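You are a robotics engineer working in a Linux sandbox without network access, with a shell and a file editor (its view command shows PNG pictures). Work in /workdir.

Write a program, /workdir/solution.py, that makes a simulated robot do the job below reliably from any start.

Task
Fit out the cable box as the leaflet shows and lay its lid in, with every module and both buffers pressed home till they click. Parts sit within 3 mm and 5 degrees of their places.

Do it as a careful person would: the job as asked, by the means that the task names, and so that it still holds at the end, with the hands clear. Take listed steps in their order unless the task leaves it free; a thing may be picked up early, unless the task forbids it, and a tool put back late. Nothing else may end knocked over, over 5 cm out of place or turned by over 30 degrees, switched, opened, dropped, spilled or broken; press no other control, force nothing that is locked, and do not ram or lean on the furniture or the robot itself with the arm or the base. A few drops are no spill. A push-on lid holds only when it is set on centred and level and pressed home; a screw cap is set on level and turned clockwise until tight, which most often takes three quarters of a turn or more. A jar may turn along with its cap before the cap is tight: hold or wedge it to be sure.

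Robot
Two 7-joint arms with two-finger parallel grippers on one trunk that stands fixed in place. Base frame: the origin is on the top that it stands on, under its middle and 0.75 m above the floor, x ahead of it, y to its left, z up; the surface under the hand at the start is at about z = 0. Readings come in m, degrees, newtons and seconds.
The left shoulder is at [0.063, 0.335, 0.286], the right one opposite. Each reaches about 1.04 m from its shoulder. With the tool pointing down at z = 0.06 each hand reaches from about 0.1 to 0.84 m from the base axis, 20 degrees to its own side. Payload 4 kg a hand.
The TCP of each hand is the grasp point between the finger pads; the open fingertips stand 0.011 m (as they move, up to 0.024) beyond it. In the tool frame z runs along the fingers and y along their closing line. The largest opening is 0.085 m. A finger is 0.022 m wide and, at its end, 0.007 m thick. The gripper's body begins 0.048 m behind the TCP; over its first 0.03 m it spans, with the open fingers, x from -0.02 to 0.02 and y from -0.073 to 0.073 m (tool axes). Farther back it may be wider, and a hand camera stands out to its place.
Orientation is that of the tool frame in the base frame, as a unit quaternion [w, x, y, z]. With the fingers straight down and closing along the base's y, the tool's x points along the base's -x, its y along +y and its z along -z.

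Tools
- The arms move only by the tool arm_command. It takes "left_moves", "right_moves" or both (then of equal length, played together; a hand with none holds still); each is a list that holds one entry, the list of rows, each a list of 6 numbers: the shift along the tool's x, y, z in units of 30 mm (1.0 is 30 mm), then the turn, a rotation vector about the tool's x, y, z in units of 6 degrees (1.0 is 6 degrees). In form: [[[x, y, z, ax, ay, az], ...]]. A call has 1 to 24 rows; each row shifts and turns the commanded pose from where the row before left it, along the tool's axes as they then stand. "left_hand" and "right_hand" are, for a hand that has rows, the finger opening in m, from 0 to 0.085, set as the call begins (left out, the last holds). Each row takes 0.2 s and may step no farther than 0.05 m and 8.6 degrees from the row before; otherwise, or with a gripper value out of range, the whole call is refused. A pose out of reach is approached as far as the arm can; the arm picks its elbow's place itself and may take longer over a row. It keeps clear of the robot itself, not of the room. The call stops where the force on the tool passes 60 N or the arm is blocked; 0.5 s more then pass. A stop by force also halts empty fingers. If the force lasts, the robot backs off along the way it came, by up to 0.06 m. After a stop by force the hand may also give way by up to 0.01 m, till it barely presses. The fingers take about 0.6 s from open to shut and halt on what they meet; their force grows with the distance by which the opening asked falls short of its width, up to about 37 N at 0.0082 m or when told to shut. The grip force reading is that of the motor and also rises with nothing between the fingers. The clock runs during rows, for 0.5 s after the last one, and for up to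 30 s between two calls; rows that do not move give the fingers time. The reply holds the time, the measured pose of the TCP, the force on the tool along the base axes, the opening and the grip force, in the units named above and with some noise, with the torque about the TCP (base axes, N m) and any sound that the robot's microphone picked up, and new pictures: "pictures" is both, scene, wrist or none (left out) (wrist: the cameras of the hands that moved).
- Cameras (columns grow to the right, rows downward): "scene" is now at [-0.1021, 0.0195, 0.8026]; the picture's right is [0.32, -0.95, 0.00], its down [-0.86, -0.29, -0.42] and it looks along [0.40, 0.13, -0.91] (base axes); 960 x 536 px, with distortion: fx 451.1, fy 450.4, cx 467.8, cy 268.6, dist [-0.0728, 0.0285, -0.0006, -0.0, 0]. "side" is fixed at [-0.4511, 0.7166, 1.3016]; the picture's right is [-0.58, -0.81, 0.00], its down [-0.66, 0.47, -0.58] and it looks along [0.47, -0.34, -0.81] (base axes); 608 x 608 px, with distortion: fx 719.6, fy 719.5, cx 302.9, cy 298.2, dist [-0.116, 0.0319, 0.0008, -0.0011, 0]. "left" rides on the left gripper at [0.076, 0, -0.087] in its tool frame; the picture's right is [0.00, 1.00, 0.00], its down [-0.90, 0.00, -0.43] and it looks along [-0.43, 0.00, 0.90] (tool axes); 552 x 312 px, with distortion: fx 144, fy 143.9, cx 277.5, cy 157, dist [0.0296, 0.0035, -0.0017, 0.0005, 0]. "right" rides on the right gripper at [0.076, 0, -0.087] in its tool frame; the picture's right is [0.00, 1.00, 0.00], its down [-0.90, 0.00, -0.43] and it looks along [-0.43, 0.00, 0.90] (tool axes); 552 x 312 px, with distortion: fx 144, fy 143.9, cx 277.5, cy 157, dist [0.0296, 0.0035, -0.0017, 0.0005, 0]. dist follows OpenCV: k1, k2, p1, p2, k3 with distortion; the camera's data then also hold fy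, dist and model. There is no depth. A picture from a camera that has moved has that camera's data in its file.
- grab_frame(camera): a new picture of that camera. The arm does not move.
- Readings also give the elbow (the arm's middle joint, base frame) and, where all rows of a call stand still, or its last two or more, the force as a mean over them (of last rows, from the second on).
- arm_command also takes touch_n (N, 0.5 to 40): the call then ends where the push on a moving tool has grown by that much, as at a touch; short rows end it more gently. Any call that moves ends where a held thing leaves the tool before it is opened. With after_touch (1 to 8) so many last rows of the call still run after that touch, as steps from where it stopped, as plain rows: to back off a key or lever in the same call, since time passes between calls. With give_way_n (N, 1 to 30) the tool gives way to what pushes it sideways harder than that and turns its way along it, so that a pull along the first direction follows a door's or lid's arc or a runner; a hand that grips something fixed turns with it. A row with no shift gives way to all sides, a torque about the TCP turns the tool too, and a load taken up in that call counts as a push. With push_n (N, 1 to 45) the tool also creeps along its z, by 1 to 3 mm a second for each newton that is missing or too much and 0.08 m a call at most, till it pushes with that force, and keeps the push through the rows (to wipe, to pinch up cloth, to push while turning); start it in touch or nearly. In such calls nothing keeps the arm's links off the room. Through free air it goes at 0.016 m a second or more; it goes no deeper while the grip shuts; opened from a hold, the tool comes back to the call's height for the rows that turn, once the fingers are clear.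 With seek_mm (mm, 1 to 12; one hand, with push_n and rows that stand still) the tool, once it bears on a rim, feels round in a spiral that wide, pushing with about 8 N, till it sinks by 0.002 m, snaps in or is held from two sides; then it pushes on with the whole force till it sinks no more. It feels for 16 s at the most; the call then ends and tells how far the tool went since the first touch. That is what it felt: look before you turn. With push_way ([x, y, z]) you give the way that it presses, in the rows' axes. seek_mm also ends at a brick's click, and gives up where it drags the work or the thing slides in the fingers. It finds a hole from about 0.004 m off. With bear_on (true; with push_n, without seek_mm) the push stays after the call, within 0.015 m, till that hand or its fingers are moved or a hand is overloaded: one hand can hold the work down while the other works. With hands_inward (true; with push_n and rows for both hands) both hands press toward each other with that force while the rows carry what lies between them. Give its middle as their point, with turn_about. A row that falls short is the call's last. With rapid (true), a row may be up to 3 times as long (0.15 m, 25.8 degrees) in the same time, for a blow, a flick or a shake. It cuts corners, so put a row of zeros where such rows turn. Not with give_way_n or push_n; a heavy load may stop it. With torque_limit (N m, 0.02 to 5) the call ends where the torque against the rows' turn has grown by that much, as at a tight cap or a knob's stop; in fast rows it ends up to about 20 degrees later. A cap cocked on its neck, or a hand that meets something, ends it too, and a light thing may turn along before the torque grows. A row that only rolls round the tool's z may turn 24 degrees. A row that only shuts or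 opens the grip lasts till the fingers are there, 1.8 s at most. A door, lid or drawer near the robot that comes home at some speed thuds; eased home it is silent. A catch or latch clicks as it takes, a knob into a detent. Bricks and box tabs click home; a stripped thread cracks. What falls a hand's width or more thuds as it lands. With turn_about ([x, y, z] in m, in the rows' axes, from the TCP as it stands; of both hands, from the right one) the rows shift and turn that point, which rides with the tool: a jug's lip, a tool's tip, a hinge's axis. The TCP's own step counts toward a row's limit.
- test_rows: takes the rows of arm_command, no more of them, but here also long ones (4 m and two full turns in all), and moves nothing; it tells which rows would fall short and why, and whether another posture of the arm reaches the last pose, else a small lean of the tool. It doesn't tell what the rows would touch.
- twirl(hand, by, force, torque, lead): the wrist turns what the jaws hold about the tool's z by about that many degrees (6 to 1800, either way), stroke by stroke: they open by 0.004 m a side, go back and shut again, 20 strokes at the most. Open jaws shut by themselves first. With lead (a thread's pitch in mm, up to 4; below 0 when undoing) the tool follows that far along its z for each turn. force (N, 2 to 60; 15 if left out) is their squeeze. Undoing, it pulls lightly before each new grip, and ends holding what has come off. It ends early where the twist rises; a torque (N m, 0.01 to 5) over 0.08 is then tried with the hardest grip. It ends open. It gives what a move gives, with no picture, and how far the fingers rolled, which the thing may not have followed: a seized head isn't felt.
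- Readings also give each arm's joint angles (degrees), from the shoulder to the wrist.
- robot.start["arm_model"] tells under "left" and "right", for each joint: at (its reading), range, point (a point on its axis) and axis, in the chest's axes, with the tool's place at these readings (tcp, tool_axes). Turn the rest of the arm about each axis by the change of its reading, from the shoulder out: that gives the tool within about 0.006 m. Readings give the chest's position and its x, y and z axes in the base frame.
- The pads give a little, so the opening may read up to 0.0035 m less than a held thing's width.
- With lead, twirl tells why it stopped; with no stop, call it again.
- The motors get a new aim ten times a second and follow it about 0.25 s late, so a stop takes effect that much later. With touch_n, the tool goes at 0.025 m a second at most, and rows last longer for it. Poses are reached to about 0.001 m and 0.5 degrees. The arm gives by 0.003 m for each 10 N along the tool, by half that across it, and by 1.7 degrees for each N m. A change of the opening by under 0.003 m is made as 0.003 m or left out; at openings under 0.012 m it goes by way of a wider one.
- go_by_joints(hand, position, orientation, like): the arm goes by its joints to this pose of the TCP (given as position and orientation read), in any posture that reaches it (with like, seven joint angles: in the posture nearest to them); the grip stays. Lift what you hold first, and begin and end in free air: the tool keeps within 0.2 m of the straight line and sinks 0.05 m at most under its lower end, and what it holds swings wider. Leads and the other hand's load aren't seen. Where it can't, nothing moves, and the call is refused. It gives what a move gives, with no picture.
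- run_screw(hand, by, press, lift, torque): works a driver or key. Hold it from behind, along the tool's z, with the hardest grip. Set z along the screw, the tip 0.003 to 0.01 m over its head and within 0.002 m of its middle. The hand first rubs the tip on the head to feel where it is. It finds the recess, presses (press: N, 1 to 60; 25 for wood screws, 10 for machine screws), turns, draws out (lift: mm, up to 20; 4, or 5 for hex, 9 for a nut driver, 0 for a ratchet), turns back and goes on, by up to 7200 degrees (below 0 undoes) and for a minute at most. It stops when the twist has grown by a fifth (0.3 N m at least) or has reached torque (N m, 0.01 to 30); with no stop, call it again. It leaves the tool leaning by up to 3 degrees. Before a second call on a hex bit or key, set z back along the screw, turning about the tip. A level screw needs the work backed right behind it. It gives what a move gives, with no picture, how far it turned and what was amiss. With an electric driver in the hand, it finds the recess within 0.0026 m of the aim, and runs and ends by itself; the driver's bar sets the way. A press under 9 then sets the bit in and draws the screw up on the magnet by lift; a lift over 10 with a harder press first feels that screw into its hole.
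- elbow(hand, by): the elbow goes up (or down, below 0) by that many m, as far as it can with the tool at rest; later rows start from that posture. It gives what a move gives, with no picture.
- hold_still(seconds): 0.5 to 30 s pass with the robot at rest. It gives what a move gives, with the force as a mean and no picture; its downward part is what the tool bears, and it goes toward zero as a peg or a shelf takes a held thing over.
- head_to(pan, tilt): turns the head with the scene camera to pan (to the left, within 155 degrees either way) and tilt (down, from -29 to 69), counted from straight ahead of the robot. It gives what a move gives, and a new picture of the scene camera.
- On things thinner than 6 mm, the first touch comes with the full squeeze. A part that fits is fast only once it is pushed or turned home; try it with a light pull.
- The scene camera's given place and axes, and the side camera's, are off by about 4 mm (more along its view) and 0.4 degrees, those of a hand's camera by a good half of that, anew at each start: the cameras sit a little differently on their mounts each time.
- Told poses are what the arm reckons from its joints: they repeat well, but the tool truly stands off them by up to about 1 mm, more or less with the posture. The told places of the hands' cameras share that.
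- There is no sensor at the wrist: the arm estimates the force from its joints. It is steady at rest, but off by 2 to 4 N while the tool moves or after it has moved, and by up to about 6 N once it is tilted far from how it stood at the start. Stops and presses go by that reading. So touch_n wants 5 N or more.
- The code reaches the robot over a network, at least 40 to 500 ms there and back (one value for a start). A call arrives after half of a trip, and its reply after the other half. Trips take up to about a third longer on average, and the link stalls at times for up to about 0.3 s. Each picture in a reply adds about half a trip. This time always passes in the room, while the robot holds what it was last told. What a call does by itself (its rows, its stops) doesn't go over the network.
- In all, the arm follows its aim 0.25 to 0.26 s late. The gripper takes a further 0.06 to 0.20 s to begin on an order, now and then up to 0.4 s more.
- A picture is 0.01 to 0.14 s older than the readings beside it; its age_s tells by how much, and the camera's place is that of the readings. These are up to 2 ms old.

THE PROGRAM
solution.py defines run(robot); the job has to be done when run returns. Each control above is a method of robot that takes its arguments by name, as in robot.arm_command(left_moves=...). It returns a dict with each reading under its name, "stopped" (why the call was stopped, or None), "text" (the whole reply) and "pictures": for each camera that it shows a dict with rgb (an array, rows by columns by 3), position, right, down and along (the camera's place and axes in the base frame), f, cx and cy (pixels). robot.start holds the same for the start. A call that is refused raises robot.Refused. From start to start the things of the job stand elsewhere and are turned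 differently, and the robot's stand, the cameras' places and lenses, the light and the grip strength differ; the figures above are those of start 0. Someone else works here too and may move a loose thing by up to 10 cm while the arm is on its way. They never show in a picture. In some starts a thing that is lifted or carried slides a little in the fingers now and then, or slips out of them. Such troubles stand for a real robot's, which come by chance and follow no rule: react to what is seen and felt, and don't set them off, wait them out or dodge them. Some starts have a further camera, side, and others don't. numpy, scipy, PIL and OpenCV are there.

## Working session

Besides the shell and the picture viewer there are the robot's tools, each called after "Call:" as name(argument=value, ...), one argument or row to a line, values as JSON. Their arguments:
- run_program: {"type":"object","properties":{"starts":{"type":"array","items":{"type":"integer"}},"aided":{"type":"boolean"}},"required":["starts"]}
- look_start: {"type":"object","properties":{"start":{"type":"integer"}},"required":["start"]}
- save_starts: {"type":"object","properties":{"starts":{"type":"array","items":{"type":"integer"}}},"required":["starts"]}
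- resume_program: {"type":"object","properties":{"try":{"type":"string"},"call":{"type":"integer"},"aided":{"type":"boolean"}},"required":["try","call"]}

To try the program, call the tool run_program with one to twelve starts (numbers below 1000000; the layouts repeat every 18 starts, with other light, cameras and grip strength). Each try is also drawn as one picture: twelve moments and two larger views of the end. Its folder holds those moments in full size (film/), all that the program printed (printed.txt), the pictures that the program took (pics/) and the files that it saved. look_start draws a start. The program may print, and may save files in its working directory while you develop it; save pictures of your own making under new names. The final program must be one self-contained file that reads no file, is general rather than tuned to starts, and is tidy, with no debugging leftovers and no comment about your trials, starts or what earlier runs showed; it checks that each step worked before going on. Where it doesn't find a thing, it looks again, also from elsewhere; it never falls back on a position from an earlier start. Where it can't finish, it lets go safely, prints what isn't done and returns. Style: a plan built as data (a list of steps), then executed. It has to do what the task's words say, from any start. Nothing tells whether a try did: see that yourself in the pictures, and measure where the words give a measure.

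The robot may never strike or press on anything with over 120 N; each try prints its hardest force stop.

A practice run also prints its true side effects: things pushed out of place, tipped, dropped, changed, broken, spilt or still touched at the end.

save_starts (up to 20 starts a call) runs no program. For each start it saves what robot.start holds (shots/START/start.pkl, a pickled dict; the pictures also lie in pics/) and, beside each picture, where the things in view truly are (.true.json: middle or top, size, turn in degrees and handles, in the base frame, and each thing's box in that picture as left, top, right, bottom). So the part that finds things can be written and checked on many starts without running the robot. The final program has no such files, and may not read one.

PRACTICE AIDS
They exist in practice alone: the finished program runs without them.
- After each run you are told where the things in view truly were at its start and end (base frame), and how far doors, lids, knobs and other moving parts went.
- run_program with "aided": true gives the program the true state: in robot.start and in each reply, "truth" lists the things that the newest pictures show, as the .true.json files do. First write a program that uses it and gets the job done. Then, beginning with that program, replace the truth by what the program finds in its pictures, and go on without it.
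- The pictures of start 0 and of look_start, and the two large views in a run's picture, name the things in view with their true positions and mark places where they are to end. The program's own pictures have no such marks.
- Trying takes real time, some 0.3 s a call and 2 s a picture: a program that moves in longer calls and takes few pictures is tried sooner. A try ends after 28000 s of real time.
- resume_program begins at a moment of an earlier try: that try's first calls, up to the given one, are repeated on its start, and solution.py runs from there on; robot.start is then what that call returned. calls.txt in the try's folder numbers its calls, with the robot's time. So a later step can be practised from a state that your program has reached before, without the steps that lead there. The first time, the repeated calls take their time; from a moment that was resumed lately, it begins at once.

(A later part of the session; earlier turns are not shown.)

```bash
cd /workdir && cat src/60_survey.py src/62_search.py dev/harness.py dev/resume.py dev/build.py dev/lg.sh dev/show.py dev/rec.py dev/ins.py
```

```text
# ---------------------------------------------------------------- where to look from

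HAND_CAMERA = pose((0.076, 0, -0.087), np.transpose([(0, 1, 0), (-0.9026, 0, -0.4305), (-0.4305, 0, 0.9026)]))
SURVEY_HEIGHT = 0.17


def in_sight(tool, points, blinds):
    """Which points a hand's camera would show well, clear of its fingers."""
    camera = tool @ HAND_CAMERA
    x, y, z = within(camera, points).T
    shown = (np.abs(x) < 1.45 * z) & (y > -0.9 * z) & (y < 0.06 * z) & (x * x + y * y + z * z < 0.39 ** 2)
    shown[shown] = ~blinds.hide(camera[:3, 3], points[shown])
    return shown


def survey(body, earlier=(), around=None):
    """Views that cover the table, or its part around a point, above all where the earlier ones do not."""
    bench, blinds = body.bench, body.blinds()
    cells = bench.chart(0.025, 0.02).points(bench.height + 0.01).reshape(-1, 3)
    cells = cells[blinds.gaps(cells) > 0.012]
    if around is not None:
        cells = cells[np.linalg.norm((cells - around)[:, :2], axis=1) < 0.17]
    need = np.where(within(bench.leaflet, cells)[:, 1] < -0.06, 1.0, 0.3)
    for view in earlier:
        shown = view.sees(cells) & (view.grain(cells) < 2.7 * MM) & ~blinds.hide(view.eye, cells)
        need[shown] *= 0.6
    tools = np.array([pose(point) @ turn(z=yaw) @ DOWN for yaw in range(0, 360, 45)
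                      for point in bench.chart(0.09, 0.02).points(bench.height + SURVEY_HEIGHT).reshape(-1, 3)])
    stands = []
    for arm in body.free_arms():
        clearance = arm.clearance()
        postures, costs = clearance.postures(tools[:, None])
        usable = np.flatnonzero(costs < 1)
        stands += [(arm, postures[index], costs[index], in_sight(tools[index], cells, blinds))
                   for index in usable[clearance.of_hand(tools[usable]) > 0.035]]
    chosen, enough = [], 0.006 * need.sum()
    while stands and len(chosen) < (12 if around is None else 4):
        arm, posture, _, shown = max(stands, key=lambda stand: need[stand[3]].sum() * (1 - 0.4 * stand[2]))
        if need[shown].sum() <= enough:
            break
        need[shown] *= 0.2
        chosen.append((arm, posture))
        stands = [stand for stand in stands if stand[0] is not arm or np.abs(stand[1] - posture).max() > 20]
    views = []
    for arm in sorted(body.arms, key=lambda arm: arm.parked):
        postures = sorted((posture for owner, posture in chosen if owner is arm), key=lambda posture: posture[0])
        for posture in postures:
            with suppress(Trouble):
                arm.travel(posture)
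                views.append(arm.look())
    return views


def close_views(body, middle, radius, blinds, count=2):
    """Views from nearby of what lies round a point, each from another side."""
    options = np.array(list(itertools.product(range(0, 360, 30), (0, 20, -20, 45, -45), (0, 0.7, -0.7),
                                              np.array([0.135, 0.18, 0.24, 0.33]) + 0.55 * radius)))
    tools = np.array([pose(middle) @ turn(z=yaw) @ turn(y=lean) @ DOWN
                      @ pose(-carry(HAND_CAMERA, unit(np.array([aside, -0.15, 1])) * distance))
                      for yaw, lean, aside, distance in options])
    eyes = (tools @ HAND_CAMERA)[:, :3, 3]
    sights = unit(eyes - middle)
    hidden = np.mean([blinds.hide(middle + (spoke + (0, 0, 0.1)) * radius / 2, eyes) for spoke in spokes(6)], 0)
    faults = (10 * options[:, 3] + 0.6 * np.abs(options[:, 2]) + np.abs(options[:, 1]) / 90 + 6 * hidden
              + 3 * np.abs(sights[:, 2] - 0.87))
    stands = []
    for arm in body.free_arms():
        clearance = arm.clearance()
        postures, costs = clearance.postures(tools[:, None])
        costs += faults + 0.7 * (not arm.other.parked) + np.abs(postures - arm.read("joint angles")).max(1) / 300
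        usable = np.flatnonzero(np.isfinite(costs))
        stands += [(costs[index], sights[index], arm, postures[index])
                   for index in usable[clearance.of_hand(tools[usable]) > 1.2 * MARGIN]]
    views = []
    for _ in range(count + 2):
        if not stands or len(views) == count:
            break
        _, sight, arm, posture = min(stands, key=lambda stand: stand[0])
        stands = [(cost + 3 * ramp(other @ sight, 0.75, 1) + 0.5 * (owner is not arm), other, owner, angles)
                  for cost, other, owner, angles in stands]
        with suppress(Trouble):
            arm.travel(posture)
            views.append(arm.look())
    return views
# ---------------------------------------------------------------- finding things in views

OVERLAP = 8 * MM


def tinted(colour, tints):
    """From 0 to 1, how well tints, the logarithms of colours over the table's, go with a colour's name."""
    red, green, blue = np.moveaxis(tints, -1, 0)
    if colour == "red":
        return ramp(red - green, 0.35, 0.6)
    if colour == "blue":
        return ramp(blue - red, 0.35, 0.6)
    if colour == "wood":
        return ramp(red - blue, 0.2, 0.35) * ramp(red - green, 0.55, 0.4)
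    plain = ramp(np.abs(red - blue), 0.45, 0.3)
    return plain * (ramp(green, -0.4, -0.85) if colour == "black" else ramp(green, -0.95, -0.6))


def standing_out(values, reach):
    """By how much each cell of a map exceeds its surroundings, where it is not part of a line or a border."""
    sides = [ndimage.shift(values, spoke[:2] * reach, order=0, mode="nearest") for spoke in spokes(24)]
    return values - np.minimum(sides[:12], sides[12:]).max(0)


def buffer_shades(places, points, sight):
    """How bright a buffer and its shadow look, in each of many poses, along parallel sights through points."""
    axes, offsets = places[:, None, :3, 2].astype("f"), (points - places[:, None, :3, 3]).astype("f")
    rise, along = axes @ sight.astype("f") + 1e-6, np.einsum("nij,nij->ni", offsets, axes)
    across, run = offsets - along[..., None] * axes, sight.astype("f") - rise[..., None] * axes
    pace = (run ** 2).sum(2) + 1e-6
    passing = -np.einsum("nij,nij->ni", across, run) / pace
    miss = np.einsum("nij,nij->ni", across, across) - passing ** 2 * pace
    offsets -= axes * 12 * MM
    ground = offsets - sight.astype("f") * (offsets[..., 2:] + 6 * MM) / np.float32(sight[2])
    shades = 1 - 0.4 * np.minimum((7.5 * MM) ** 2 / np.einsum("nij,nij->ni", ground, ground), 1)
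    nearest = np.full(shades.shape, np.inf, "f")
    for radius, (low, high) in BUFFER_DRUMS:
        chord = np.sqrt(np.maximum((radius * MM) ** 2 - miss, 0) / pace)
        middle, span = ((low + high) / 2 * MM - along) / rise, (high - low) / 2 * MM / np.abs(rise)
        enter = np.maximum(passing - chord, middle - span)
        hit = enter < np.minimum(np.minimum(passing + chord, middle + span), nearest)
        upward = np.where(enter > middle - span, (across[..., 2] + enter * run[..., 2]) / (radius * MM),
                          -np.sign(rise) * axes[..., 2])
        shades, nearest = np.where(hit, 0.75 + 0.4 * np.clip(upward, -1, 1), shades), np.where(hit, enter, nearest)
    return np.log(shades)


class Evidence:
    """Views, with what is known to stand in them, against which many poses of a part are scored at once."""

    def __init__(self, bench, views, blinds):
        self.bench, self.blinds, self.depths, self.tints = bench, blinds, {}, {}
        table = bench.chart(0.015, 0.03).points(bench.height)
        for view in views:
            self.depths[view] = np.minimum(view.robot_depths, view.depths(blinds) + 2 * MM)
            bare = table[view.sees(table, self.depths[view])]
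            if len(bare) > 5:
                shades = view.shades()
                self.tints[view] = shades - np.percentile(sample(shades, view.pixels(bare)), 60, axis=0).astype("f")
        self.views = list(self.tints)

    def nearest(self, point, count):
        """The views that show a point most finely."""
        points = point + CORNERS * 8 * MM
        shares = {view: view.sees(points, self.depths[view]).mean() for view in self.views}
        return sorted((view for view in self.views if shares[view] >= 0.5),
                      key=lambda view: view.grain(point) / shares[view])[:count]

    def laid(self, chart, height, read):
        """The mean over the views of what `read` makes of their tints, laid on a chart at a height over the table."""
        points, total, weight = chart.points(self.bench.height + height), 0, 0.3
        for view in self.views:
            pixels = view.pixels(points)
            seen = view.sees(points, self.depths[view], pixels)
            if seen.any():
                share = seen * np.minimum(2.5 * MM / view.grain(points), 1) ** 2
                total, weight = total + share * read(sample(self.tints[view], pixels), seen), weight + share
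        return total / weight + np.zeros(points.shape[:2])

    def faint(self, kind, place):
        """Whether this is a buffer on the pale table, where its edges hardly show."""
        return kind is BUFFER and abs(kind.shape.solids.bottoms(place) - self.bench.height) < MM

    def likeness(self, places, view):
        """How well a view agrees with the shades of a buffer on the table."""
        def detail(patches):
            return unit(((patches - ndimage.gaussian_filter(patches, 2, axes=(-2, -1))) * window).reshape(-1, window.size))

        middle = (places[:, :3, :3] @ BUFFER.shape.middle + places[:, :3, 3]).mean(0)
        sight, steps = unit(middle - view.eye), np.arange(-14, 15) * MM
        side = unit(np.cross(sight, view.place[:3, 1]))
        points = middle + steps[:, None, None] * side + steps[:, None] * np.cross(sight, side)
        whole = np.exp(-(np.hypot(steps[:, None], steps) / (13 * MM)) ** 4)
        window = whole * view.sees(points, self.depths[view] + 4 * MM)
        seen = sample(self.tints[view], view.pixels(points), cv2.INTER_CUBIC).mean(2)
        drawn = buffer_shades(places, points.reshape(-1, 3), sight).reshape(-1, *window.shape)
        drawn = ndimage.gaussian_filter(drawn, view.grain(middle) / MM, axes=(1, 2))
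        return detail(drawn) @ detail(np.maximum(seen, np.median(seen) - 0.6))[0] * ramp(window.sum() / whole.sum(), 0, 0.7)

    def scores(self, kind, places, views, tolerance):
        """From 0 to 1, how well the views bear out each pose, by edges within a tolerance and by colour."""
        if self.faint(kind, places[0]):
            return np.maximum(np.mean([self.likeness(places, view) for view in views], 0), 0) ** 1.5
        edges, sights, showing = kind.shape.sketch
        usable = np.flatnonzero(showing.mean(0) > 0.02)[:36 if tolerance > 3 * MM else 180]
        axes, origins = places[:, :3, :3].transpose(0, 2, 1), places[:, None, :3, 3]
        points, ways = edges[usable, 0] @ axes + origins, edges[usable, 1] @ axes * MM
        skin = (0.75 * edges[:20, 0] + 0.25 * kind.shape.middle) @ axes + origins
        total = 0
        for view in views:
            grain = view.grain(origins[0, 0])
            blur = max(tolerance / grain - 0.5, 0.1)
            field = cv2.GaussianBlur(view.ridges, (0, 0), blur) * np.float32(np.hypot(1, blur))
            eyes = ((view.eye - origins) @ places[:, :3, :3])[:, 0] - kind.shape.middle
            pixels = view.pixels(points)
            along = as_complex(view.pixels(points + ways) - pixels)
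            lengths = np.abs(along) * showing[(eyes @ sights.T).argmax(1)][:, usable]
            shown = lengths * view.sees(points, self.depths[view] + 4 * MM, pixels)
            match = (as_complex(sample(field, pixels)) * along.conj() / (along + 1e-6)).real
            score = (shown * np.clip(match, -0.3, 1)).sum(1) / (0.7 * shown.sum(1) + 0.3 * lengths.sum(1) + 1e-6)
            if kind.colour:
                pixels = view.pixels(skin)
                seen = view.sees(skin, self.depths[view], pixels)
                agreeing = (seen * tinted(kind.colour, sample(self.tints[view], pixels))).sum(1) / (seen.sum(1) + 0.5)
                score = score * (0.2 + 0.8 * agreeing ** 2)
            total = total + score
        return total / len(views)

    def marked(self, kind, place):
        """How sharply the views show a module's marks and edges, which tell it from one turned by a quarter."""
        sightings = [Sighting(shape, place, view, self.blinds) for view in self.views
                     for shape in (kind.shape, Shape(kind.shape.solids, kind.marks))]
        measures = [sighting.measure(place, 2) for sighting in sightings if len(sighting.edges) > 3]
        return sum(np.mean(clear * np.exp(-(misses / 0.7) ** 2)) for _, _, misses, _, clear in measures)

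    def hunt(self, kind, seeds, freedom, views, tolerance):
        """Narrow many rough poses down to the one that fits best."""
        random = np.random.default_rng(0)
        shape, places = kind.shape, np.array(seeds)
        free = np.abs(freedom).sum(1) > 0
        while True:
            scores = self.scores(kind, places, views, tolerance)
            places = places[np.argsort(-scores)[:8 * free.sum()]]
            if tolerance < min(MM, shape.radius / 30):
                break
            tolerance *= 0.65 if free.sum() < 6 else 0.8
            copies = np.repeat(places, 4 * free.sum(), 0)
            changes = random.normal(size=(len(copies), 6)) * free * tolerance
            middles = copies[:, :3, :3] @ shape.middle + copies[:, :3, 3] + changes[:, :3]
            copies[:, :3, :3] = Rotation.from_rotvec(changes[:, 3:] / shape.radius).as_matrix() @ copies[:, :3, :3]
            copies[:, :3, 3] = middles - copies[:, :3, :3] @ shape.middle
            places = np.concatenate([places, copies])
        guess = (Guess(shape, places[0], freedom, self.blinds, scores.max()) if self.faint(kind, places[0])
                 else fit(shape, places[0], views, freedom, self.blinds, FINE))
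        if self.blinds.gaps(carry(guess.place, shape.edges[:, 0])).min() > -OVERLAP:
            guess.score = np.sqrt(max(self.scores(kind, guess.place[None], views, MM)[0], 0) * guess.support)
        return guess

    def resting(self, kind, spot):
        """The best pose, if any view shows the spot, of a small part that lies about there on whichever face."""
        views = self.nearest(spot, 3)
        if not views:
            return []
        step = kind.shape.radius / 4.5
        seeds = np.array([pose((spot[0] + x * step, spot[1] + y * step, self.bench.height)) @ turn(z=yaw)
                          for x, y in itertools.product(range(-2, 3), repeat=2) for yaw in range(0, 360, 15)])
        guesses = [self.hunt(kind, seeds @ rest, LEVEL, views, 0.6 * step) for rest in kind.shape.rests]
        return [max(guesses, key=lambda guess: guess.score)]

    def spots(self, kind):
        """Places on the table where a small part of this kind may lie, the likeliest first."""
        def cue(tints, seen):
            if kind.colour != "white":
                return tinted(kind.colour, tints)
            grey, near = tints.mean(2), np.ones((5, 5), np.uint8)
            if kind is BUFFER:
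                return ramp(grey - cv2.morphologyEx(grey, cv2.MORPH_OPEN, np.ones((7, 7), np.uint8)), 0.04, 0.3)
            return ramp(cv2.dilate(grey, near) - cv2.erode(grey, near), 0.08, 0.35)

        chart, size = self.bench.chart(3 * MM, 0.01), kind.shape.radius / (3 * MM)
        height = carry(kind.shape.rests[0], kind.shape.middle)[2] * 1.3
        points = chart.points(self.bench.height + height)
        cues = self.laid(chart, height, cue) * (self.blinds.gaps(points - (0, 0, height / 2)) > height / 2 + 2 * MM)
        blobs = standing_out(cv2.GaussianBlur(cues, (0, 0), size / 4), 1.2 * size + 3)
        peaks = (blobs == ndimage.maximum_filter(blobs, int(2 * size) + 3)) & (blobs > 0.08)
        return points[peaks][np.argsort(-blobs[peaks])]

    def large(self, kind, freedom, height=0.0):
        """The best level pose of the box, the frame or the lid at a height over the table."""
        chart, edges = self.bench.chart(4 * MM), kind.shape.edges
        edges = edges[(np.abs(edges[:, 1, 2]) < 0.5) & kind.shape.showing(np.array([0, 0, 9]), edges)]
        levels = np.round(edges[:, 0, 2] / 0.02)
        layers, vacant = [], self.blinds.gaps(chart.points(self.bench.height + 10 * MM)) > 7.5 * MM
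        for level in np.unique(levels):
            points, ways, _ = edges[levels == level].transpose(1, 0, 2)
            field = self.laid(chart, height + points[:, 2].mean(), lambda tints, seen: as_complex(ridges(tints, seen)))
            layers.append((ndimage.gaussian_filter(field * vacant, 0.7), points, as_complex(ways) ** 2))
        found = [raised(place, self.bench.height + height) for place in chart.sweep(layers, 2, 3)]
        reverse = next(place for place in found if place[:3, 0] @ found[0][:3, 0] < -0.98)
        guesses = []
        for place in (found[0], found[0] @ turn(z=180), reverse):
            points = carry(place, edges[:, 0])
            views = sorted(self.views, key=lambda view: -view.sees(points).mean() / view.grain(place[:3, 3]))
            guesses.append(self.hunt(kind, [place] * 40, freedom, views[:5], 6 * MM))
        return max(guesses, key=lambda guess: guess.support)
import pickle as _pickle, time as _time, os as _os
_LOG = open("log.txt", "w"); _T0 = _time.process_time(); _N = [0, 0]
import builtins as _b
def say(*a): _b.print(*a, file=_LOG, flush=True)
def P(T):
    if T is None: return "None"
    return "(%.1f %.1f %.1f | yaw %.1f tilt %.1f)" % (*T[:3, 3] * 1000, heading(T[:, 1]) - 90, np.degrees(np.arccos(np.clip(abs(T[2, 2]), -1, 1))))
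_call = Body.call
def _logged(self, control, **kw):
    hand = kw.get("hand") or ("left" if "left_moves" in kw else "right")
    short = {k: (len(v[0]) if k.endswith("moves") else np.round(v, 3 if k != "like" else 0).tolist() if not isinstance(v, str) else v) for k, v in kw.items() if k not in ("position", "orientation")}
    try: r = _call(self, control, **kw)
    except Trouble as e:
        say("   c", control, short, "REFUSED", e); raise
    _N[0] += 1
    if r.get("truth"): self.truth = r["truth"]
    extra = [l for l in r["text"].split("\n") if l.startswith("heard")]
    if "left_position" in r:
        a = self.arms[HANDS.index(hand)]
        say("   c%d t%.0f cpu%.0f" % (_N[0], r["t"], _time.process_time() - _T0), control[:3], short, P(a.tool), "q", a.read("joint angles").round().astype(int).tolist(), "F", r[hand + "_ft_force"], "w%.1f" % (r[hand + "_grip_width"] * 1000), extra or "", (r["stopped"] or "")[:150], [l for l in r["text"].split("\n") if "sank" in l or "felt" in l or "spiral" in l] if "seek_mm" in kw else "")
    else: say("   c%d" % _N[0], control, short, r["text"][:200] if control == "test_rows" else "")
    return r
Body.call = _logged
_views = Body.views
def _kept(self, reply):
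    vs = _views(self, reply)
    for v in vs:
        v.number = _N[1]; _N[1] += 1
        meta = dict(tools={a.name: a.tool for a in self.arms}, openings={a.name: a.opening for a in self.arms}, call=_N[0], height=self.bench.height, leaflet=self.bench.leaflet,
                    things=[(t.kind.name, t.place if t.found else None, t.fitted) for t in self.bench.things], truth=reply.get("truth"), holds={a.name: (a.held.kind.name, a.hold) for a in self.arms if a.held})
        with open("views.pkl", "ab") as f: _pickle.dump(({**{k: x for k, x in v.__dict__.items()}, "mounts": dict(v.mounts), "robot": v.robot.parts}, meta), f)
        say("   view", v.number, v.camera)
    return vs
Body.views = _kept
_note = Scout.note
def _noted(self, thing, guess, good=True):
    say(" note", thing.kind.name, P(guess.place), "sup %.2f shown %.0f score %.2f" % (guess.support, guess.shown, guess.score), "ok" if good else "REJECTED")
    return _note(self, thing, guess, good)
Scout.note = _noted
_cal = Scout.calibrate
def _calibrated(self, lift=0.0):
    _cal(self, lift); say(" cal h %.1f" % (self.bench.height * 1000), {c: np.r_[m[:3, 3] * 1000, twist(pose(), m)].round(2).tolist() for c, m in self.bench.mounts.items() if c in HANDS})
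Scout.calibrate = _calibrated
cv2.setNumThreads(1)
_next = next_move
def next_move(body, thing, seat, entry):
    t = _time.process_time(); take, give, place = _next(body, thing, seat, entry)
    say(" move", thing.kind.name, take.arm.name, "SEAT" if place is seat else "via " + P(place), "take %.1f %s op%.0f" % (take.cost, P(take.stroke[-1]), take.opening * 1e3), "give %.1f %s op%.0f" % (give.cost, P(give.stroke[-1]), give.opening * 1e3), "%.1fs" % (_time.process_time() - t))
    return take, give, place
_misfit = misfit
def misfit(part, seat):
    m = _misfit(part, seat)
    if m[0] < .03: say(" misfit", part.kind.name, "aside %.1f high %.1f askew %.1f" % (m[0] * 1e3, m[1] * 1e3, m[2]))
    return m
_study = Scout.study_hold
def _studied(self, arm, views):
    _study(self, arm, views); n = inverse(arm.grasp.tool); m = arm.held.shape.middle
    say(" hold", ((carry(arm.hold, m) - carry(n, m)) * 1e3).round(1), (n[:3, :3] @ twist(n, arm.hold)).round(1))
Scout.study_hold = _studied
_enter = Fitter.enter
def _entered(self, arm, way, step):
    r = _enter(self, arm, way, step); say(" entered", r, (within(self.seat(step), arm.held.place[:3, 3]) * 1e3).round(1)); return r
Fitter.enter = _entered
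_prepare = Fitter.prepare
def _prepared(self):
    _prepare(self); b = self.bench
    _pickle.dump(([(x.kind.name, x.place if x.found else None) for x in b.things], dict(b.mounts), b.height, b.leaflet), open('stock.pkl', 'wb'))
Fitter.prepare = _prepared
_FULL = list(PLAN)
_carry = Fitter.carry_out
def _carried(self, step):
    b = self.bench; say("STEP", step.words, "call", _N[0])
    _pickle.dump(([(x.place, x.found, x.fitted) for x in b.things], dict(b.mounts), b.height, b.leaflet, _N[0]), open('state%d.pkl' % _FULL.index(step), 'wb'))
    _carry(self, step)
Fitter.carry_out = _carried
import builtins as _b
def print(*a):
    say("PRINT", *a)
    if not a[0].startswith(("Done", "Not done")) or "lid" in a[0]: _b.print(*a)
def _resumed(self):
    b = self.bench; run_, k = open('/workdir/dev/resume.txt').read().split()
    things, mounts, b.height, b.leaflet, _N[0] = _pickle.load(open(f'/workdir/runs/{run_}/state{k}.pkl', 'rb'))
    b.mounts.update(mounts)
    for t, (p, f, g) in zip(b.things, things): t.place, t.found, t.fitted = p, f, g
    _FULL[:] = PLAN; del PLAN[:int(k)]
Fitter.prepare = _resumed
Fitter.make_room = lambda self, steps: None
import glob,sys,os
os.chdir('/workdir')
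s='\n\n'.join(open(f).read() for f in sorted(glob.glob('src/*.py')))
open('dev/sol.py','w').write(s)
a=sys.argv[1:]
if a==['final']: open('solution.py','w').write(s)
elif a: open('solution.py','w').write(s+''.join('\n\n'+open(f'dev/{n}.py').read() for n in a))
#!/bin/bash
# lg.sh run from to  : compact log lines
sed -n "$2,$3p" /workdir/runs/$1/log.txt | sed -e "s/'//g" -e 's/ q \[[^]]*\]//' -e 's/stopped in row \([0-9]*\).*changed by.*/TOUCH r\1/' -e 's/\(left\|right\)_moves: /n/' -e 's/ cpu[0-9]*//' -e 's/, like: \[[^]]*\]//' -e 's/| yaw //g' -e 's/ tilt / /g' -e 's/^ *//' -e 's/ *$//' | grep -v "test_rows.*every row" | awk '/^view/{printf " v%s", $2; next} {printf "\n%s", $0}' | cut -c1-${4:-170}; echo
# show.py run kindname v1,v2.. [r z] [overlay 0/1] ; several groups separated by '/'
from rec import *
import sys
ims=[]
for g in ' '.join(sys.argv[2:]).split('/'):
    a=g.split(); ns=[int(x) for x in a[2].split(',')]; V=load(a[0],upto=max(ns)+1); r,z=(int(a[3]),int(a[4])) if len(a)>3 else (25,6)
    name,_,k=a[1].partition(':'); name=name.replace('_',' ')
    for n in ns:
        v=V[n]; ts=[p for kk,p,f in v.meta['things'] if kk==name]
        if name=='all': ims.append(draw(v,[(KINDS[kk].shape,p) for kk,p,f in v.meta['things']] if len(a)>5 else [],z)); continue
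        p=ts[int(k or 0)] if name[0].isalpha() else pose(np.array(eval(name))/1000)
        sh=KINDS[name].shape if name[0].isalpha() else None
        ims.append(draw(v,[(sh,p)] if len(a)>5 else [],z,carry(p,sh.middle) if sh else p[:3,3],r))
vis.sheet(ims,int(sys.argv[1]),'a.png')
from sol import *
import pickle,glob,vis
def P(T):
    if T is None: return "None"
    return "(%.1f %.1f %.1f | yaw %.1f tilt %.1f)" % (*T[:3, 3] * 1000, wrapped(heading(T[:, 1]) - 90), np.degrees(np.arccos(np.clip(T[2, 2], -1, 1))))
def load(run,shared=None,upto=10**9):
    d=sorted(glob.glob(f'/workdir/runs/*{run}'))[-1]; out=[]
    with open(d+'/views.pkl','rb') as f:
        while len(out)<upto:
            try: a,meta=pickle.load(f)
            except EOFError: break
            v=View.__new__(View); v.__dict__.update(a); v.meta=meta
            if 'robot' in a: v.robot=Solids(a['robot'])
            else: v.robot=MAST+joined(hand_solids(meta['openings'][h]).moved(meta['tools'][h]) for h in HANDS)
            v.mounts=shared if shared is not None else defaultdict(pose,v.mounts); out.append(v)
    return out
def draw(v,items=(),z=2,at=None,r=60,label=None,mask=False,g=0.7):
    im=vis.enh(v.rgb,g)
    if mask:
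        m=cv2.resize((v.robot_depths<8).astype(np.uint8),None,fx=4,fy=4,interpolation=cv2.INTER_NEAREST)[2:,2:]; m=np.pad(m,((0,8),(0,8)))[:im.shape[0],:im.shape[1]]>0; im[m]=im[m]*0.6+np.array([0,90,0])
    o=np.zeros(2) if at is None else v.pixels(np.array([at]))[0]-r
    size=(im.shape[1]*z,im.shape[0]*z) if at is None else (2*r*z,2*r*z)
    im=cv2.warpAffine(im,np.array([[z,0,-z*o[0]],[0,z,-z*o[1]]],float),tuple(map(int,size)),flags=cv2.INTER_CUBIC)
    for it in items:
        shape,place=it[:2]
        if place is None: continue
        e=shape.edges[shape.showing(within(place,v.eye),shape.edges)]
        if len(e):
            for u in (v.pixels(carry(place,e[:,0]))-o)*z: 
                if 0<=u[0]<size[0]-1 and 0<=u[1]<size[1]-1: im[int(round(u[1])),int(round(u[0]))]=it[2] if len(it)>2 else (255,0,255)
    cv2.putText(im,f'{v.number} {v.camera}' if label is None else str(label),(3,14),0,0.45,(255,255,0),1)
    return im
KINDS={k.name:k for k in (BOX,FRAME,LID,SWITCH,CHARGER,HOLDER,SOCKET,GROMMET,DATA,BUFFER)}
# ins.py runprefix [name filter] : heights over the seat at each stop in insertions
import re,sys,glob
for f in sorted(glob.glob('/workdir/runs/%s*/log.txt'%sys.argv[1])):
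    out=None; print(f.split('/')[-2]); n=0
    for l in open(f):
        m=re.match(r" move (.*?) (left|right) SEAT.*give [\d.]+ \((\S+) (\S+) (\S+) \| yaw (\S+) tilt (\S+)\)",l)
        if m: out=[m.group(1)[:4],'t%.0f'%float(m.group(7))]; z0=float(m.group(5)); on=False; continue
        if out is None: continue
        if l.startswith(' hold'): on=True
        if l.startswith((' misfit','PRINT')) or ' entered True' in l:
            if on and (len(sys.argv)<3 or re.match(sys.argv[2],out[0])) and n<int(sys.argv[3] if len(sys.argv)>3 else 99): print('  ',' '.join(out)[:200],'OK' if 'True' in l else 'FAIL'); n+=1
            out=None; continue
        if ' entered False' in l: out.append('|')
        m=re.search(r"\} \((\S+) (\S+) (\S+) \|",l)
        if on and m and 'stopped' in l or on and m and 'seek' in l:
            t=re.search(r"touch_n': (\d+)",l); out.append(('S' if 'seek' in l else 'P%s:'%t.group(1) if t and t.group(1)!='6' else '')+'%.1f'%(float(m.group(3))-z0)+('*' if 'snap' in l else ''))
        elif on and 'snap' in l: out.append('*')
```

```bash
cd /workdir && cat src/40_chain.py src/45_planner.py; ls runs; du -sh runs; df -h /workdir
```

```text
# ---------------------------------------------------------------- arm kinematics

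class Chain:
    """Forward and inverse kinematics of one arm, for many postures at once."""

    def __init__(self, model, chest):
        self.limits = np.array(model["range"], float)
        self.points = carry(chest, model["point"])
        self.axes = unit(np.array(model["axis"]) @ chest[:3, :3].T)
        self.tool = chest @ pose(model["tcp"], Rotation.from_matrix(np.transpose(model["tool_axes"])).as_matrix())
        tools, points, axes = self.forward(-np.array([model["at"]]))
        self.tool, self.points, self.axes = tools[0], points[0], axes[0]
        self.signs = np.sign(self.axes[np.arange(7), [2, 1, 2, 1, 2, 1, 2]])
        self.shoulder = np.append(self.points[0, :2], self.points[1, 2])
        self.upper, self.fore = np.diff(self.points[[1, 3, 5], 2])
        self.hand = self.tool[2, 3] - self.points[5, 2]

    def forward(self, postures):
        """Tool poses, joint places and joint axes for rows of joint angles."""
        count = len(postures)
        axes, place = np.tile(np.eye(3), (count, 1, 1)), np.zeros((count, 3))
        joints, ways = [], []
        for point, axis, angles in zip(self.points, self.axes, np.radians(postures).T):
            joints.append(axes @ point + place)
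            ways.append(axes @ axis)
            axes = axes @ spins(axis, angles)
            place = joints[-1] - axes @ point
        moved = np.tile(np.eye(4), (count, 1, 1))
        moved[:, :3, :3], moved[:, :3, 3] = axes, place
        return moved @ self.tool, np.stack(joints, 1), np.stack(ways, 1)

    def solve(self, tools, swivel=0.0, bend=1):
        """Postures for tool poses with the upper arm rolled by swivel, and how far each is from a joint's end."""
        tools = np.asarray(tools)
        wrist = tools[:, :3, 3] - self.hand * tools[:, :3, 2] - self.shoulder
        fold = ((wrist ** 2).sum(1) - self.upper ** 2 - self.fore ** 2) / (2 * self.upper * self.fore)
        elbow = np.arccos(np.clip(fold, -0.95, 0.995))
        roll = np.full(len(tools), np.radians(swivel))
        out, aside = self.fore * np.sin(elbow) * np.cos(roll), self.fore * np.sin(elbow) * np.sin(roll)
        along = self.upper + self.fore * np.cos(elbow)
        lean = np.arccos(np.clip(wrist[:, 2] / np.hypot(out, along), -1, 1)) - np.arctan2(out, along)
        swing = np.arctan2(wrist[:, 1], wrist[:, 0]) - np.arctan2(aside, out * np.cos(lean) + along * np.sin(lean))
        postures = np.degrees(np.column_stack([swing, lean, roll, elbow] + [0 * roll] * 3)) * self.signs
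        moving = [0, 1, 3]
        for _ in range(4):
            _, joints, ways = self.forward(postures)
            miss = wrist + self.shoulder - joints[:, 5]
            levers = np.cross(ways[:, moving], joints[:, 5:6] - joints[:, moving])
            step = np.linalg.solve(levers @ levers.transpose(0, 2, 1) + 1e-5 * np.eye(3), levers @ miss[..., None])
            postures[:, moving] += np.clip(np.degrees(step[..., 0]), -10, 10)
        straight, joints, _ = self.forward(postures)
        reached = np.linalg.norm(wrist + self.shoulder - joints[:, 5], axis=1) < MM
        rest = self.tool[:3, :3] @ straight[:, :3, :3].transpose(0, 2, 1) @ tools[:, :3, :3] @ self.tool[:3, :3].T
        postures[:, 4:] = self.signs[4:] * np.degrees(np.column_stack([
            np.arctan2(bend * rest[:, 1, 2], bend * rest[:, 0, 2]),
            bend * np.arccos(np.clip(rest[:, 2, 2], -1, 1)),
            np.arctan2(bend * rest[:, 2, 1], -bend * rest[:, 2, 0])]))
        postures = wrapped(postures)
        return postures, np.where(reached, self.slack(postures), -1.0)

    def slack(self, postures):
        return np.minimum(postures - self.limits[:, 0], self.limits[:, 1] - postures).min(-1)
# ---------------------------------------------------------------- keeping clear of things

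MARGIN = 10 * MM
LINK_RADIUS = 0.07
SWIVELS = (0, 25, -25, 50, -50)
ELBOW_UP_FOLDS = ((-8, 130, 58), (8, 90, 82))
UPRIGHT_FOLDS = ((-12, 25, 15), (8, 25, 15))
MAST = (drum(55, (0, 45)) + rod((0, 0, 0), (0, 0, 0.06), 0.042) + block((-112, 82), 32, (82, 102))
        + block((-100, -50), 25, (100, 118)) + rod((0, 0, 0.1), (-0.155, 0, 0.72), 0.024)
        + rod((-0.13, 0, 0.78), (-0.11, 0, 0.85), 0.1))


def link_solids(chain, posture):
    """An arm without its hand."""
    joints = chain.forward(np.array([posture]))[1][0]
    return rod(chain.shoulder, joints[3], 0.06) + rod(joints[3], joints[5], 0.055)


def foot_solids(chain):
    foot = pose((*chain.shoulder[:2], 0))
    return (rod((0, 0, 0), (0, 0, 0.2), 0.048) + rod((0, 0, 0.22), (0, 0, 0.29), 0.068)
            + block(51, 51, (0, 3)) + block((-62, -30), 28, (0, 110), 8)).moved(foot)


class Clearance:
    """Tells how near one arm, with what it holds, comes to the room, and finds ways through it."""

    def __init__(self, chain, room, floor, hand):
        self.chain, self.room, self.floor, self.hand = chain, room, floor, hand

    def of_hand(self, tools):
        return np.minimum(self.hand.gaps_to(self.room, tools), self.hand.bottoms(tools) - self.floor)

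    def of_links(self, postures):
        joints = self.chain.forward(postures)[1]
        centres = np.concatenate([np.linspace(joints[:, 1], joints[:, 3], 9)[4:],
                                  np.linspace(joints[:, 3], joints[:, 5], 7)[1:]])
        return np.minimum(self.room.gaps(centres), centres[..., 2] - self.floor).min(0) - LINK_RADIUS

    def of_arm(self, postures):
        postures = np.asarray(postures)
        return np.minimum(self.of_hand(self.chain.forward(postures)[0]), self.of_links(postures))

    def postures(self, strokes):
        """For each stroke, a row of tool poses, the posture to begin it in and its cost, infinite if out of reach."""
        chosen, costs = np.zeros((len(strokes), 7)), np.full(len(strokes), np.inf)
        wrists = strokes[..., :3, 3] - self.chain.hand * strokes[..., :3, 2] - self.chain.shoulder
        near = (np.abs(np.linalg.norm(wrists, axis=-1) - 0.485) < 0.245).all(1)
        for swivel, bend in itertools.product(SWIVELS, (1, -1)):
            open_ = np.flatnonzero(near & np.isinf(costs))
            if not len(open_):
                break
            found, slack = self.chain.solve(strokes[open_].reshape(-1, 4, 4), swivel, bend)
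            good = (slack > 2) & (found[:, 3] > 20) & (np.abs(found[:, 4]) < 125) & (np.abs(found[:, 5]) > 8)
            good[good] = self.of_links(found[good]) > MARGIN
            cost = np.where(good, 4 / np.maximum(slack, 1) + np.abs(found[:, 6]) / 400 + abs(swivel) / 20, np.inf)
            found = found.reshape(len(open_), -1, 7)
            smooth = np.ptp(found, axis=1).max(1) < 60
            chosen[open_], costs[open_] = found[:, 0], np.where(smooth, cost.reshape(len(open_), -1).max(1), np.inf)
        return chosen, costs

    def passes(self, start, end):
        postures = np.linspace(start, end, 3 + int(np.abs(end - start).max() / 2))
        return all(gaps.min() > min(MARGIN, gaps[0] - MM, max(gaps[-1] - MM, 0))
                   for gaps in (self.of_links(postures), self.of_hand(self.chain.forward(postures)[0])))

    def waypoints(self, start, goal):
        postures = []
        for end in (start, goal):
            tool = self.chain.forward(end[None])[0][0]
            lifted, slack = self.chain.solve([raised(tool, height) for height in (0.04, 0.1, 0.2, 0.3)],
                                             end[2] * self.chain.signs[2], np.sign(end[5] * self.chain.signs[5]))
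            postures += list(lifted[slack > 1])
        for swing in np.unique(np.clip(np.add.outer((start[0], goal[0]), (-40, 0, 40)), -170, 170)):
            postures += [folded(swing, fold, roll) for fold in ELBOW_UP_FOLDS + UPRIGHT_FOLDS
                         for roll in (start[6], goal[6])]
        return list(itertools.compress(postures, self.of_arm(postures) > MARGIN))

    def route(self, start, goal):
        """The shortest chain of postures from start to goal whose straight joint moves are all clear."""
        nodes = np.array([start, goal] + self.waypoints(start, goal))
        costs = np.linalg.norm((nodes[:, None] - nodes) * (1, 1, 1, 1, 0.6, 0.6, 0.4), axis=2) + 5
        checked = set()
        while True:
            lengths, previous = dijkstra(costs, indices=1, return_predecessors=True)
            if np.isinf(lengths[0]):
                raise Trouble("there is no clear way for the arm")
            path = [0]
            while path[-1] != 1:
                path.append(previous[path[-1]])
            for leg in zip(path, path[1:]):
                if leg not in checked and not self.passes(*nodes[list(leg)]):
                    costs[leg] = costs[leg[::-1]] = np.inf
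                    break
                checked.add(leg)
            else:
                return nodes[path]


def folded(swing, fold, roll):
    return np.array([swing, fold[0], 0, fold[1], 0, fold[2], roll], float)
002_start4
003_start0
004_start0
006_start0
007_start0
008_start0
009_start0
010_start0
011_start0
012_start12
012_start2
012_start3
012_start5
012_start6
012_start7
013_start108
013_start109
013_start110
013_start111
013_start112
013_start113
014_start128
014_start130
015_start127
015_start130
015_start134
015_start136
015_start139
015_start142
016_start0
016_start2
017_start0
017_start2
018_start18
018_start20
018_start23
018_start24
018_start29
018_start30
019_start20
020_start20
021_start20
2.3G	runs
Filesystem      Size  Used Avail Use% Mounted on
/dev/vda        252G  3.8G   78G   5% /
```

```bash
cd /workdir && cat dev/x_wig.py; for r in 23 24 29 30; do echo == $r; grep -n -E "^(STEP|PRINT)" runs/018_start$r/log.txt | cut -c1-140 | head -40; done; python dev/ins.py 018 "swit|sock|char|data" 8
```

```text
def run(robot):
    body = Body(robot, Bench(THINGS)); arm = body.arms[1]
    T0 = arm.tool; z0 = 0.0482; B = turn(z=-40)
    pivot = np.array([243.4, -150.3, 29.1]) * MM; pt = within(T0, pivot)
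    def at(dx, dy, yaw, dz=0, T=T0): return pose(pivot + carry(B, np.array([dx, dy, dz]) * MM)) @ turn(z=yaw) @ pose(-pivot) @ T
    def h(): return round(float(arm.tool[2, 3] - z0) * 1e3, 1)
    def xy(): return (within(B, carry(arm.tool, pt) - pivot)[:2] * 1e3).round(1).tolist()
    def st(): return h(), xy(), (within(B, T0[:3, :3] @ twist(T0, arm.tool))).round(1).tolist(), within(B, arm.read("ft_force")).round().tolist()
    def tr(): return [(t["centre"], t["yaw"], t["tilt"], t["size"]) for t in body.call("grab_frame", camera="right")["truth"] if "switch" in t["name"]]
    for yaw in (-0.5, -2, 1):
        arm.glide(raised(arm.tool, T0[2, 3] - 3 * MM - arm.tool[2, 3]), 4 * MM); arm.glide(at(.7, -.1, yaw, -4))
        arm.feel(raised(arm.tool, -16 * MM)); _b.print(*st(), within(B, arm.read("torque")).round(2))
        for k in range(4):
            arm.rows([(-arm.tool[2, :3] / 30).tolist() + [0, 0, 0]] * 3 + [STILL] * 2); _b.print("  ", *st(), within(B, arm.read("torque")).round(2))
            if h() < 8: break
        arm.rows([(arm.tool[2, :3] / 10).tolist() + [0, 0, 0]] * (k + 1)); _b.print("  back", *st())
    arm.glide(raised(arm.tool, T0[2, 3] - 3 * MM - arm.tool[2, 3]), 4 * MM); arm.glide(at(.7, -.1, -.5, -4))
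    arm.feel(raised(arm.tool, -16 * MM)); _b.print(*st(), tr())
    arm.spread(0.055); _b.print(tr())
== 23
93:STEP click the switch into bay 1 call 55
153:PRINT Done: click the switch into bay 1.
154:STEP click a socket into bay 2 call 94
230:PRINT While trying to click a socket into bay 2: no hand can get at the socket.
241:PRINT While trying to click a socket into bay 2: no hand can get at the socket.
252:PRINT While trying to click a socket into bay 2: no hand can get at the socket.
263:PRINT While trying to click a socket into bay 2: no hand can get at the socket.
274:PRINT While trying to click a socket into bay 2: no hand can get at the socket.
285:PRINT While trying to click a socket into bay 2: no hand can get at the socket.
296:PRINT While trying to click a socket into bay 2: no hand can get at the socket.
307:PRINT While trying to click a socket into bay 2: no hand can get at the socket.
318:PRINT While trying to click a socket into bay 2: no hand can get at the socket.
319:PRINT Stopped: the socket is not in its seat.
320:PRINT Not done: click a socket into bay 2.
321:PRINT Not done: click a socket into bay 3.
322:PRINT Not done: click the charger into bay 4.
323:PRINT Not done: click the data module into bay 5.
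324:PRINT Not done: slide a grommet into the left notch.
325:PRINT Not done: slide a grommet into the right notch.
326:PRINT Not done: set the frame on the box.
327:PRINT Not done: click a buffer into the left hole.
328:PRINT Not done: click a buffer into the right hole.
329:PRINT Not done: lay the lid into the frame.
== 24
94:STEP click the switch into bay 1 call 56
150:PRINT Done: click the switch into bay 1.
151:STEP click a socket into bay 2 call 91
216:PRINT Done: click a socket into bay 2.
217:STEP click a socket into bay 3 call 133
390:PRINT Done: click a socket into bay 3.
391:STEP click the charger into bay 4 call 249
451:PRINT Done: click the charger into bay 4.
452:STEP click the data module into bay 5 call 288
508:PRINT Done: click the data module into bay 5.
509:STEP slide a grommet into the left notch call 323
568:PRINT Done: slide a grommet into the left notch.
569:STEP slide a grommet into the right notch call 361
625:PRINT Done: slide a grommet into the right notch.
626:STEP set the frame on the box call 396
688:PRINT Done: set the frame on the box.
689:STEP click a buffer into the left hole call 433
817:PRINT While trying to click a buffer into the left hole: the box is not where it was.
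942:PRINT Stopped: the frame is not to be found.
943:PRINT Not done: click a buffer into the left hole.
944:PRINT Not done: click a buffer into the right hole.
945:PRINT Not done: lay the lid into the frame.
== 29
134:STEP click the switch into bay 1 call 85
190:PRINT Done: click the switch into bay 1.
191:STEP click a socket into bay 2 call 120
247:PRINT Done: click a socket into bay 2.
248:STEP click a socket into bay 3 call 155
303:PRINT Done: click a socket into bay 3.
304:STEP click the charger into bay 4 call 189
615:PRINT Stopped: the charger is not in its seat.
616:PRINT Not done: click the charger into bay 4.
617:PRINT Not done: click the data module into bay 5.
618:PRINT Not done: slide a grommet into the left notch.
619:PRINT Not done: slide a grommet into the right notch.
620:PRINT Not done: set the frame on the box.
621:PRINT Not done: click a buffer into the left hole.
622:PRINT Not done: click a buffer into the right hole.
623:PRINT Not done: lay the lid into the frame.
== 30
200:STEP click the switch into bay 1 call 142
235:PRINT While trying to click the switch into bay 1: the box is not where it was.
473:PRINT While trying to click the switch into bay 1: the switch is not to be found.
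540:PRINT Done: click the switch into bay 1.
541:STEP click a socket into bay 2 call 365
603:PRINT Done: click a socket into bay 2.
604:STEP click a socket into bay 3 call 406
657:PRINT Done: click a socket into bay 3.
658:STEP click the charger into bay 4 call 438
710:PRINT Done: click the charger into bay 4.
711:STEP click the data module into bay 5 call 469
763:PRINT Done: click the data module into bay 5.
764:STEP slide a grommet into the left notch call 500
818:PRINT Done: slide a grommet into the left notch.
819:STEP slide a grommet into the right notch call 533
877:PRINT Done: slide a grommet into the right notch.
878:STEP set the frame on the box call 570
941:PRINT Done: set the frame on the box.
942:STEP click a buffer into the left hole call 608
1201:PRINT While trying to click a buffer into the left hole: the buffer is not to be found.
1597:PRINT Done: click a buffer into the left hole.
1598:STEP click a buffer into the right hole call 1074
1851:PRINT While trying to click a buffer into the right hole: the buffer is not to be found.
2092:PRINT While trying to click a buffer into the right hole: the buffer is not to be found.
2342:PRINT While trying to click a buffer into the right hole: the buffer is not to be found.
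2596:PRINT While trying to click a buffer into the right hole: the buffer is not to be found.
2850:PRINT While trying to click a buffer into the right hole: the buffer is not to be found.
3105:PRINT While trying to click a buffer into the right hole: the buffer is not to be found.
3345:PRINT While trying to click a buffer into the right hole: the buffer is not to be found.
3582:PRINT While trying to click a buffer into the right hole: the buffer is not to be found.
3810:PRINT While trying to click a buffer into the right hole: the buffer is not to be found.
4068:PRINT While trying to click a buffer into the right hole: the buffer is not to be found.
4069:PRINT Stopped: the buffer is not in its seat.
4070:PRINT Not done: click a buffer into the right hole.
4071:PRINT Not done: lay the lid into the frame.
018_start18
   swit t0 9.5 8.4 8.1 * OK
   sock t0 14.2 14.2 S3.5 3.5 3.5 P25:0.2* OK
   sock t15 12.9 8.4 5.8 4.8 4.8 P25:-0.2* OK
   char t0 13.5 8.6 5.9 5.9 P25:0.1* OK
   data t0 5.4 5.4 P25:-0.2* OK
018_start20
   swit t15 14.2 14.2 S11.7 12.1 11.7 S11.1 | 12.0 11.7 S11.6 | 12.0 12.1 S11.8 | FAIL
   swit t15 12.5 12.4 S10.8 12.1 12.2 S11.9 | 12.3 12.1 S11.3 | 14.1 12.4 12.4 S11.5 | FAIL
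   swit t15 12.1 12.2 S10.4 11.7 11.8 S10.3 | 14.0 14.1 S10.1 11.7 11.6 S10.8 | 14.1 14.1 S10.1 6.1 6.3 P25:6.0 P40:0.2* OK
   sock t0 11.6 10.9 11.1 S6.0 6.0 6.0 P25:1.2* OK
   sock t0 12.6 12.4 P25:11.9 P40:11.4 S12.3 | 11.6 11.3 S6.4 6.4 6.4 P25:5.4 P40:0.7* OK
   char t0 11.6 11.7 S6.1 6.2 6.2 P25:5.5 P40:0.9* OK
   data t0 11.9 11.8 S10.7 | 12.3 11.9 S10.9 | 11.9 11.9 S11.4 | FAIL
   data t0 11.7 11.6 S10.4 | 12.4 12.1 S10.2 11.1 11.4 S11.4 | 12.2 11.9 S10.3 11.6 11.5 S10.7 | FAIL
018_start23
   swit t0 13.8 13.8 S0.0* 0.0 0.0 P25:0.1 P40:0.3 OK
   sock t15 12.1 12.0 S10.6 | 14.5 14.0 S10.1 6.4 6.4 P25:6.0 P40:0.0* OK
018_start24
   swit t0 11.4 8.4 6.3 6.3 P25:0.2* OK
   sock t0 13.3 13.0 S3.9 3.9 4.0 P25:-0.8* OK
   sock t30 9.9 9.7 S3.9 3.9 4.0 P25:0.5 P40:0.4 S0.9 | 12.8 12.8 S4.6 4.6 4.6 P25:0.4 P40:0.5 S0.5* | 10.1 10.0 S4.5 4.6 4.6 P25:0.2* OK
   char t0 5.6 5.6 P25:0.4* OK
   data t0 14.5 11.5 11.4 S6.1 6.1 6.1 P25:1.1* OK
018_start29
   swit t0 3.6 3.4 P25:-0.5* OK
   sock t0 19.0 18.9 S11.2 11.2 11.2 P25:7.5 P40:7.1* OK
   sock t0 14.8 14.9 S3.5 3.5 3.5 P25:1.0* OK
   char t0 6.2 5.5 P25:0.5* OK
   char t0 8.5 6.9 7.0 P25:3.6* OK
   char t0 7.6 7.6 P25:4.9 P40:3.4* OK
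   char t0 17.0 3.7* 3.8 P25:3.8 P40:3.6 S3.8 | 9.3 9.3 P25:3.8* OK
018_start30
   swit t30 FAIL
   swit t15 5.2 4.1 4.3 P25:-1.1* OK
   sock t15 8.0 5.6 5.0 P25:-0.7* OK
   sock t0 4.7 4.8 P25:-3.5* OK
   char t0 4.8 4.8 P25:-3.3* OK
   data t0 5.5 5.5 P25:-2.2* OK
```

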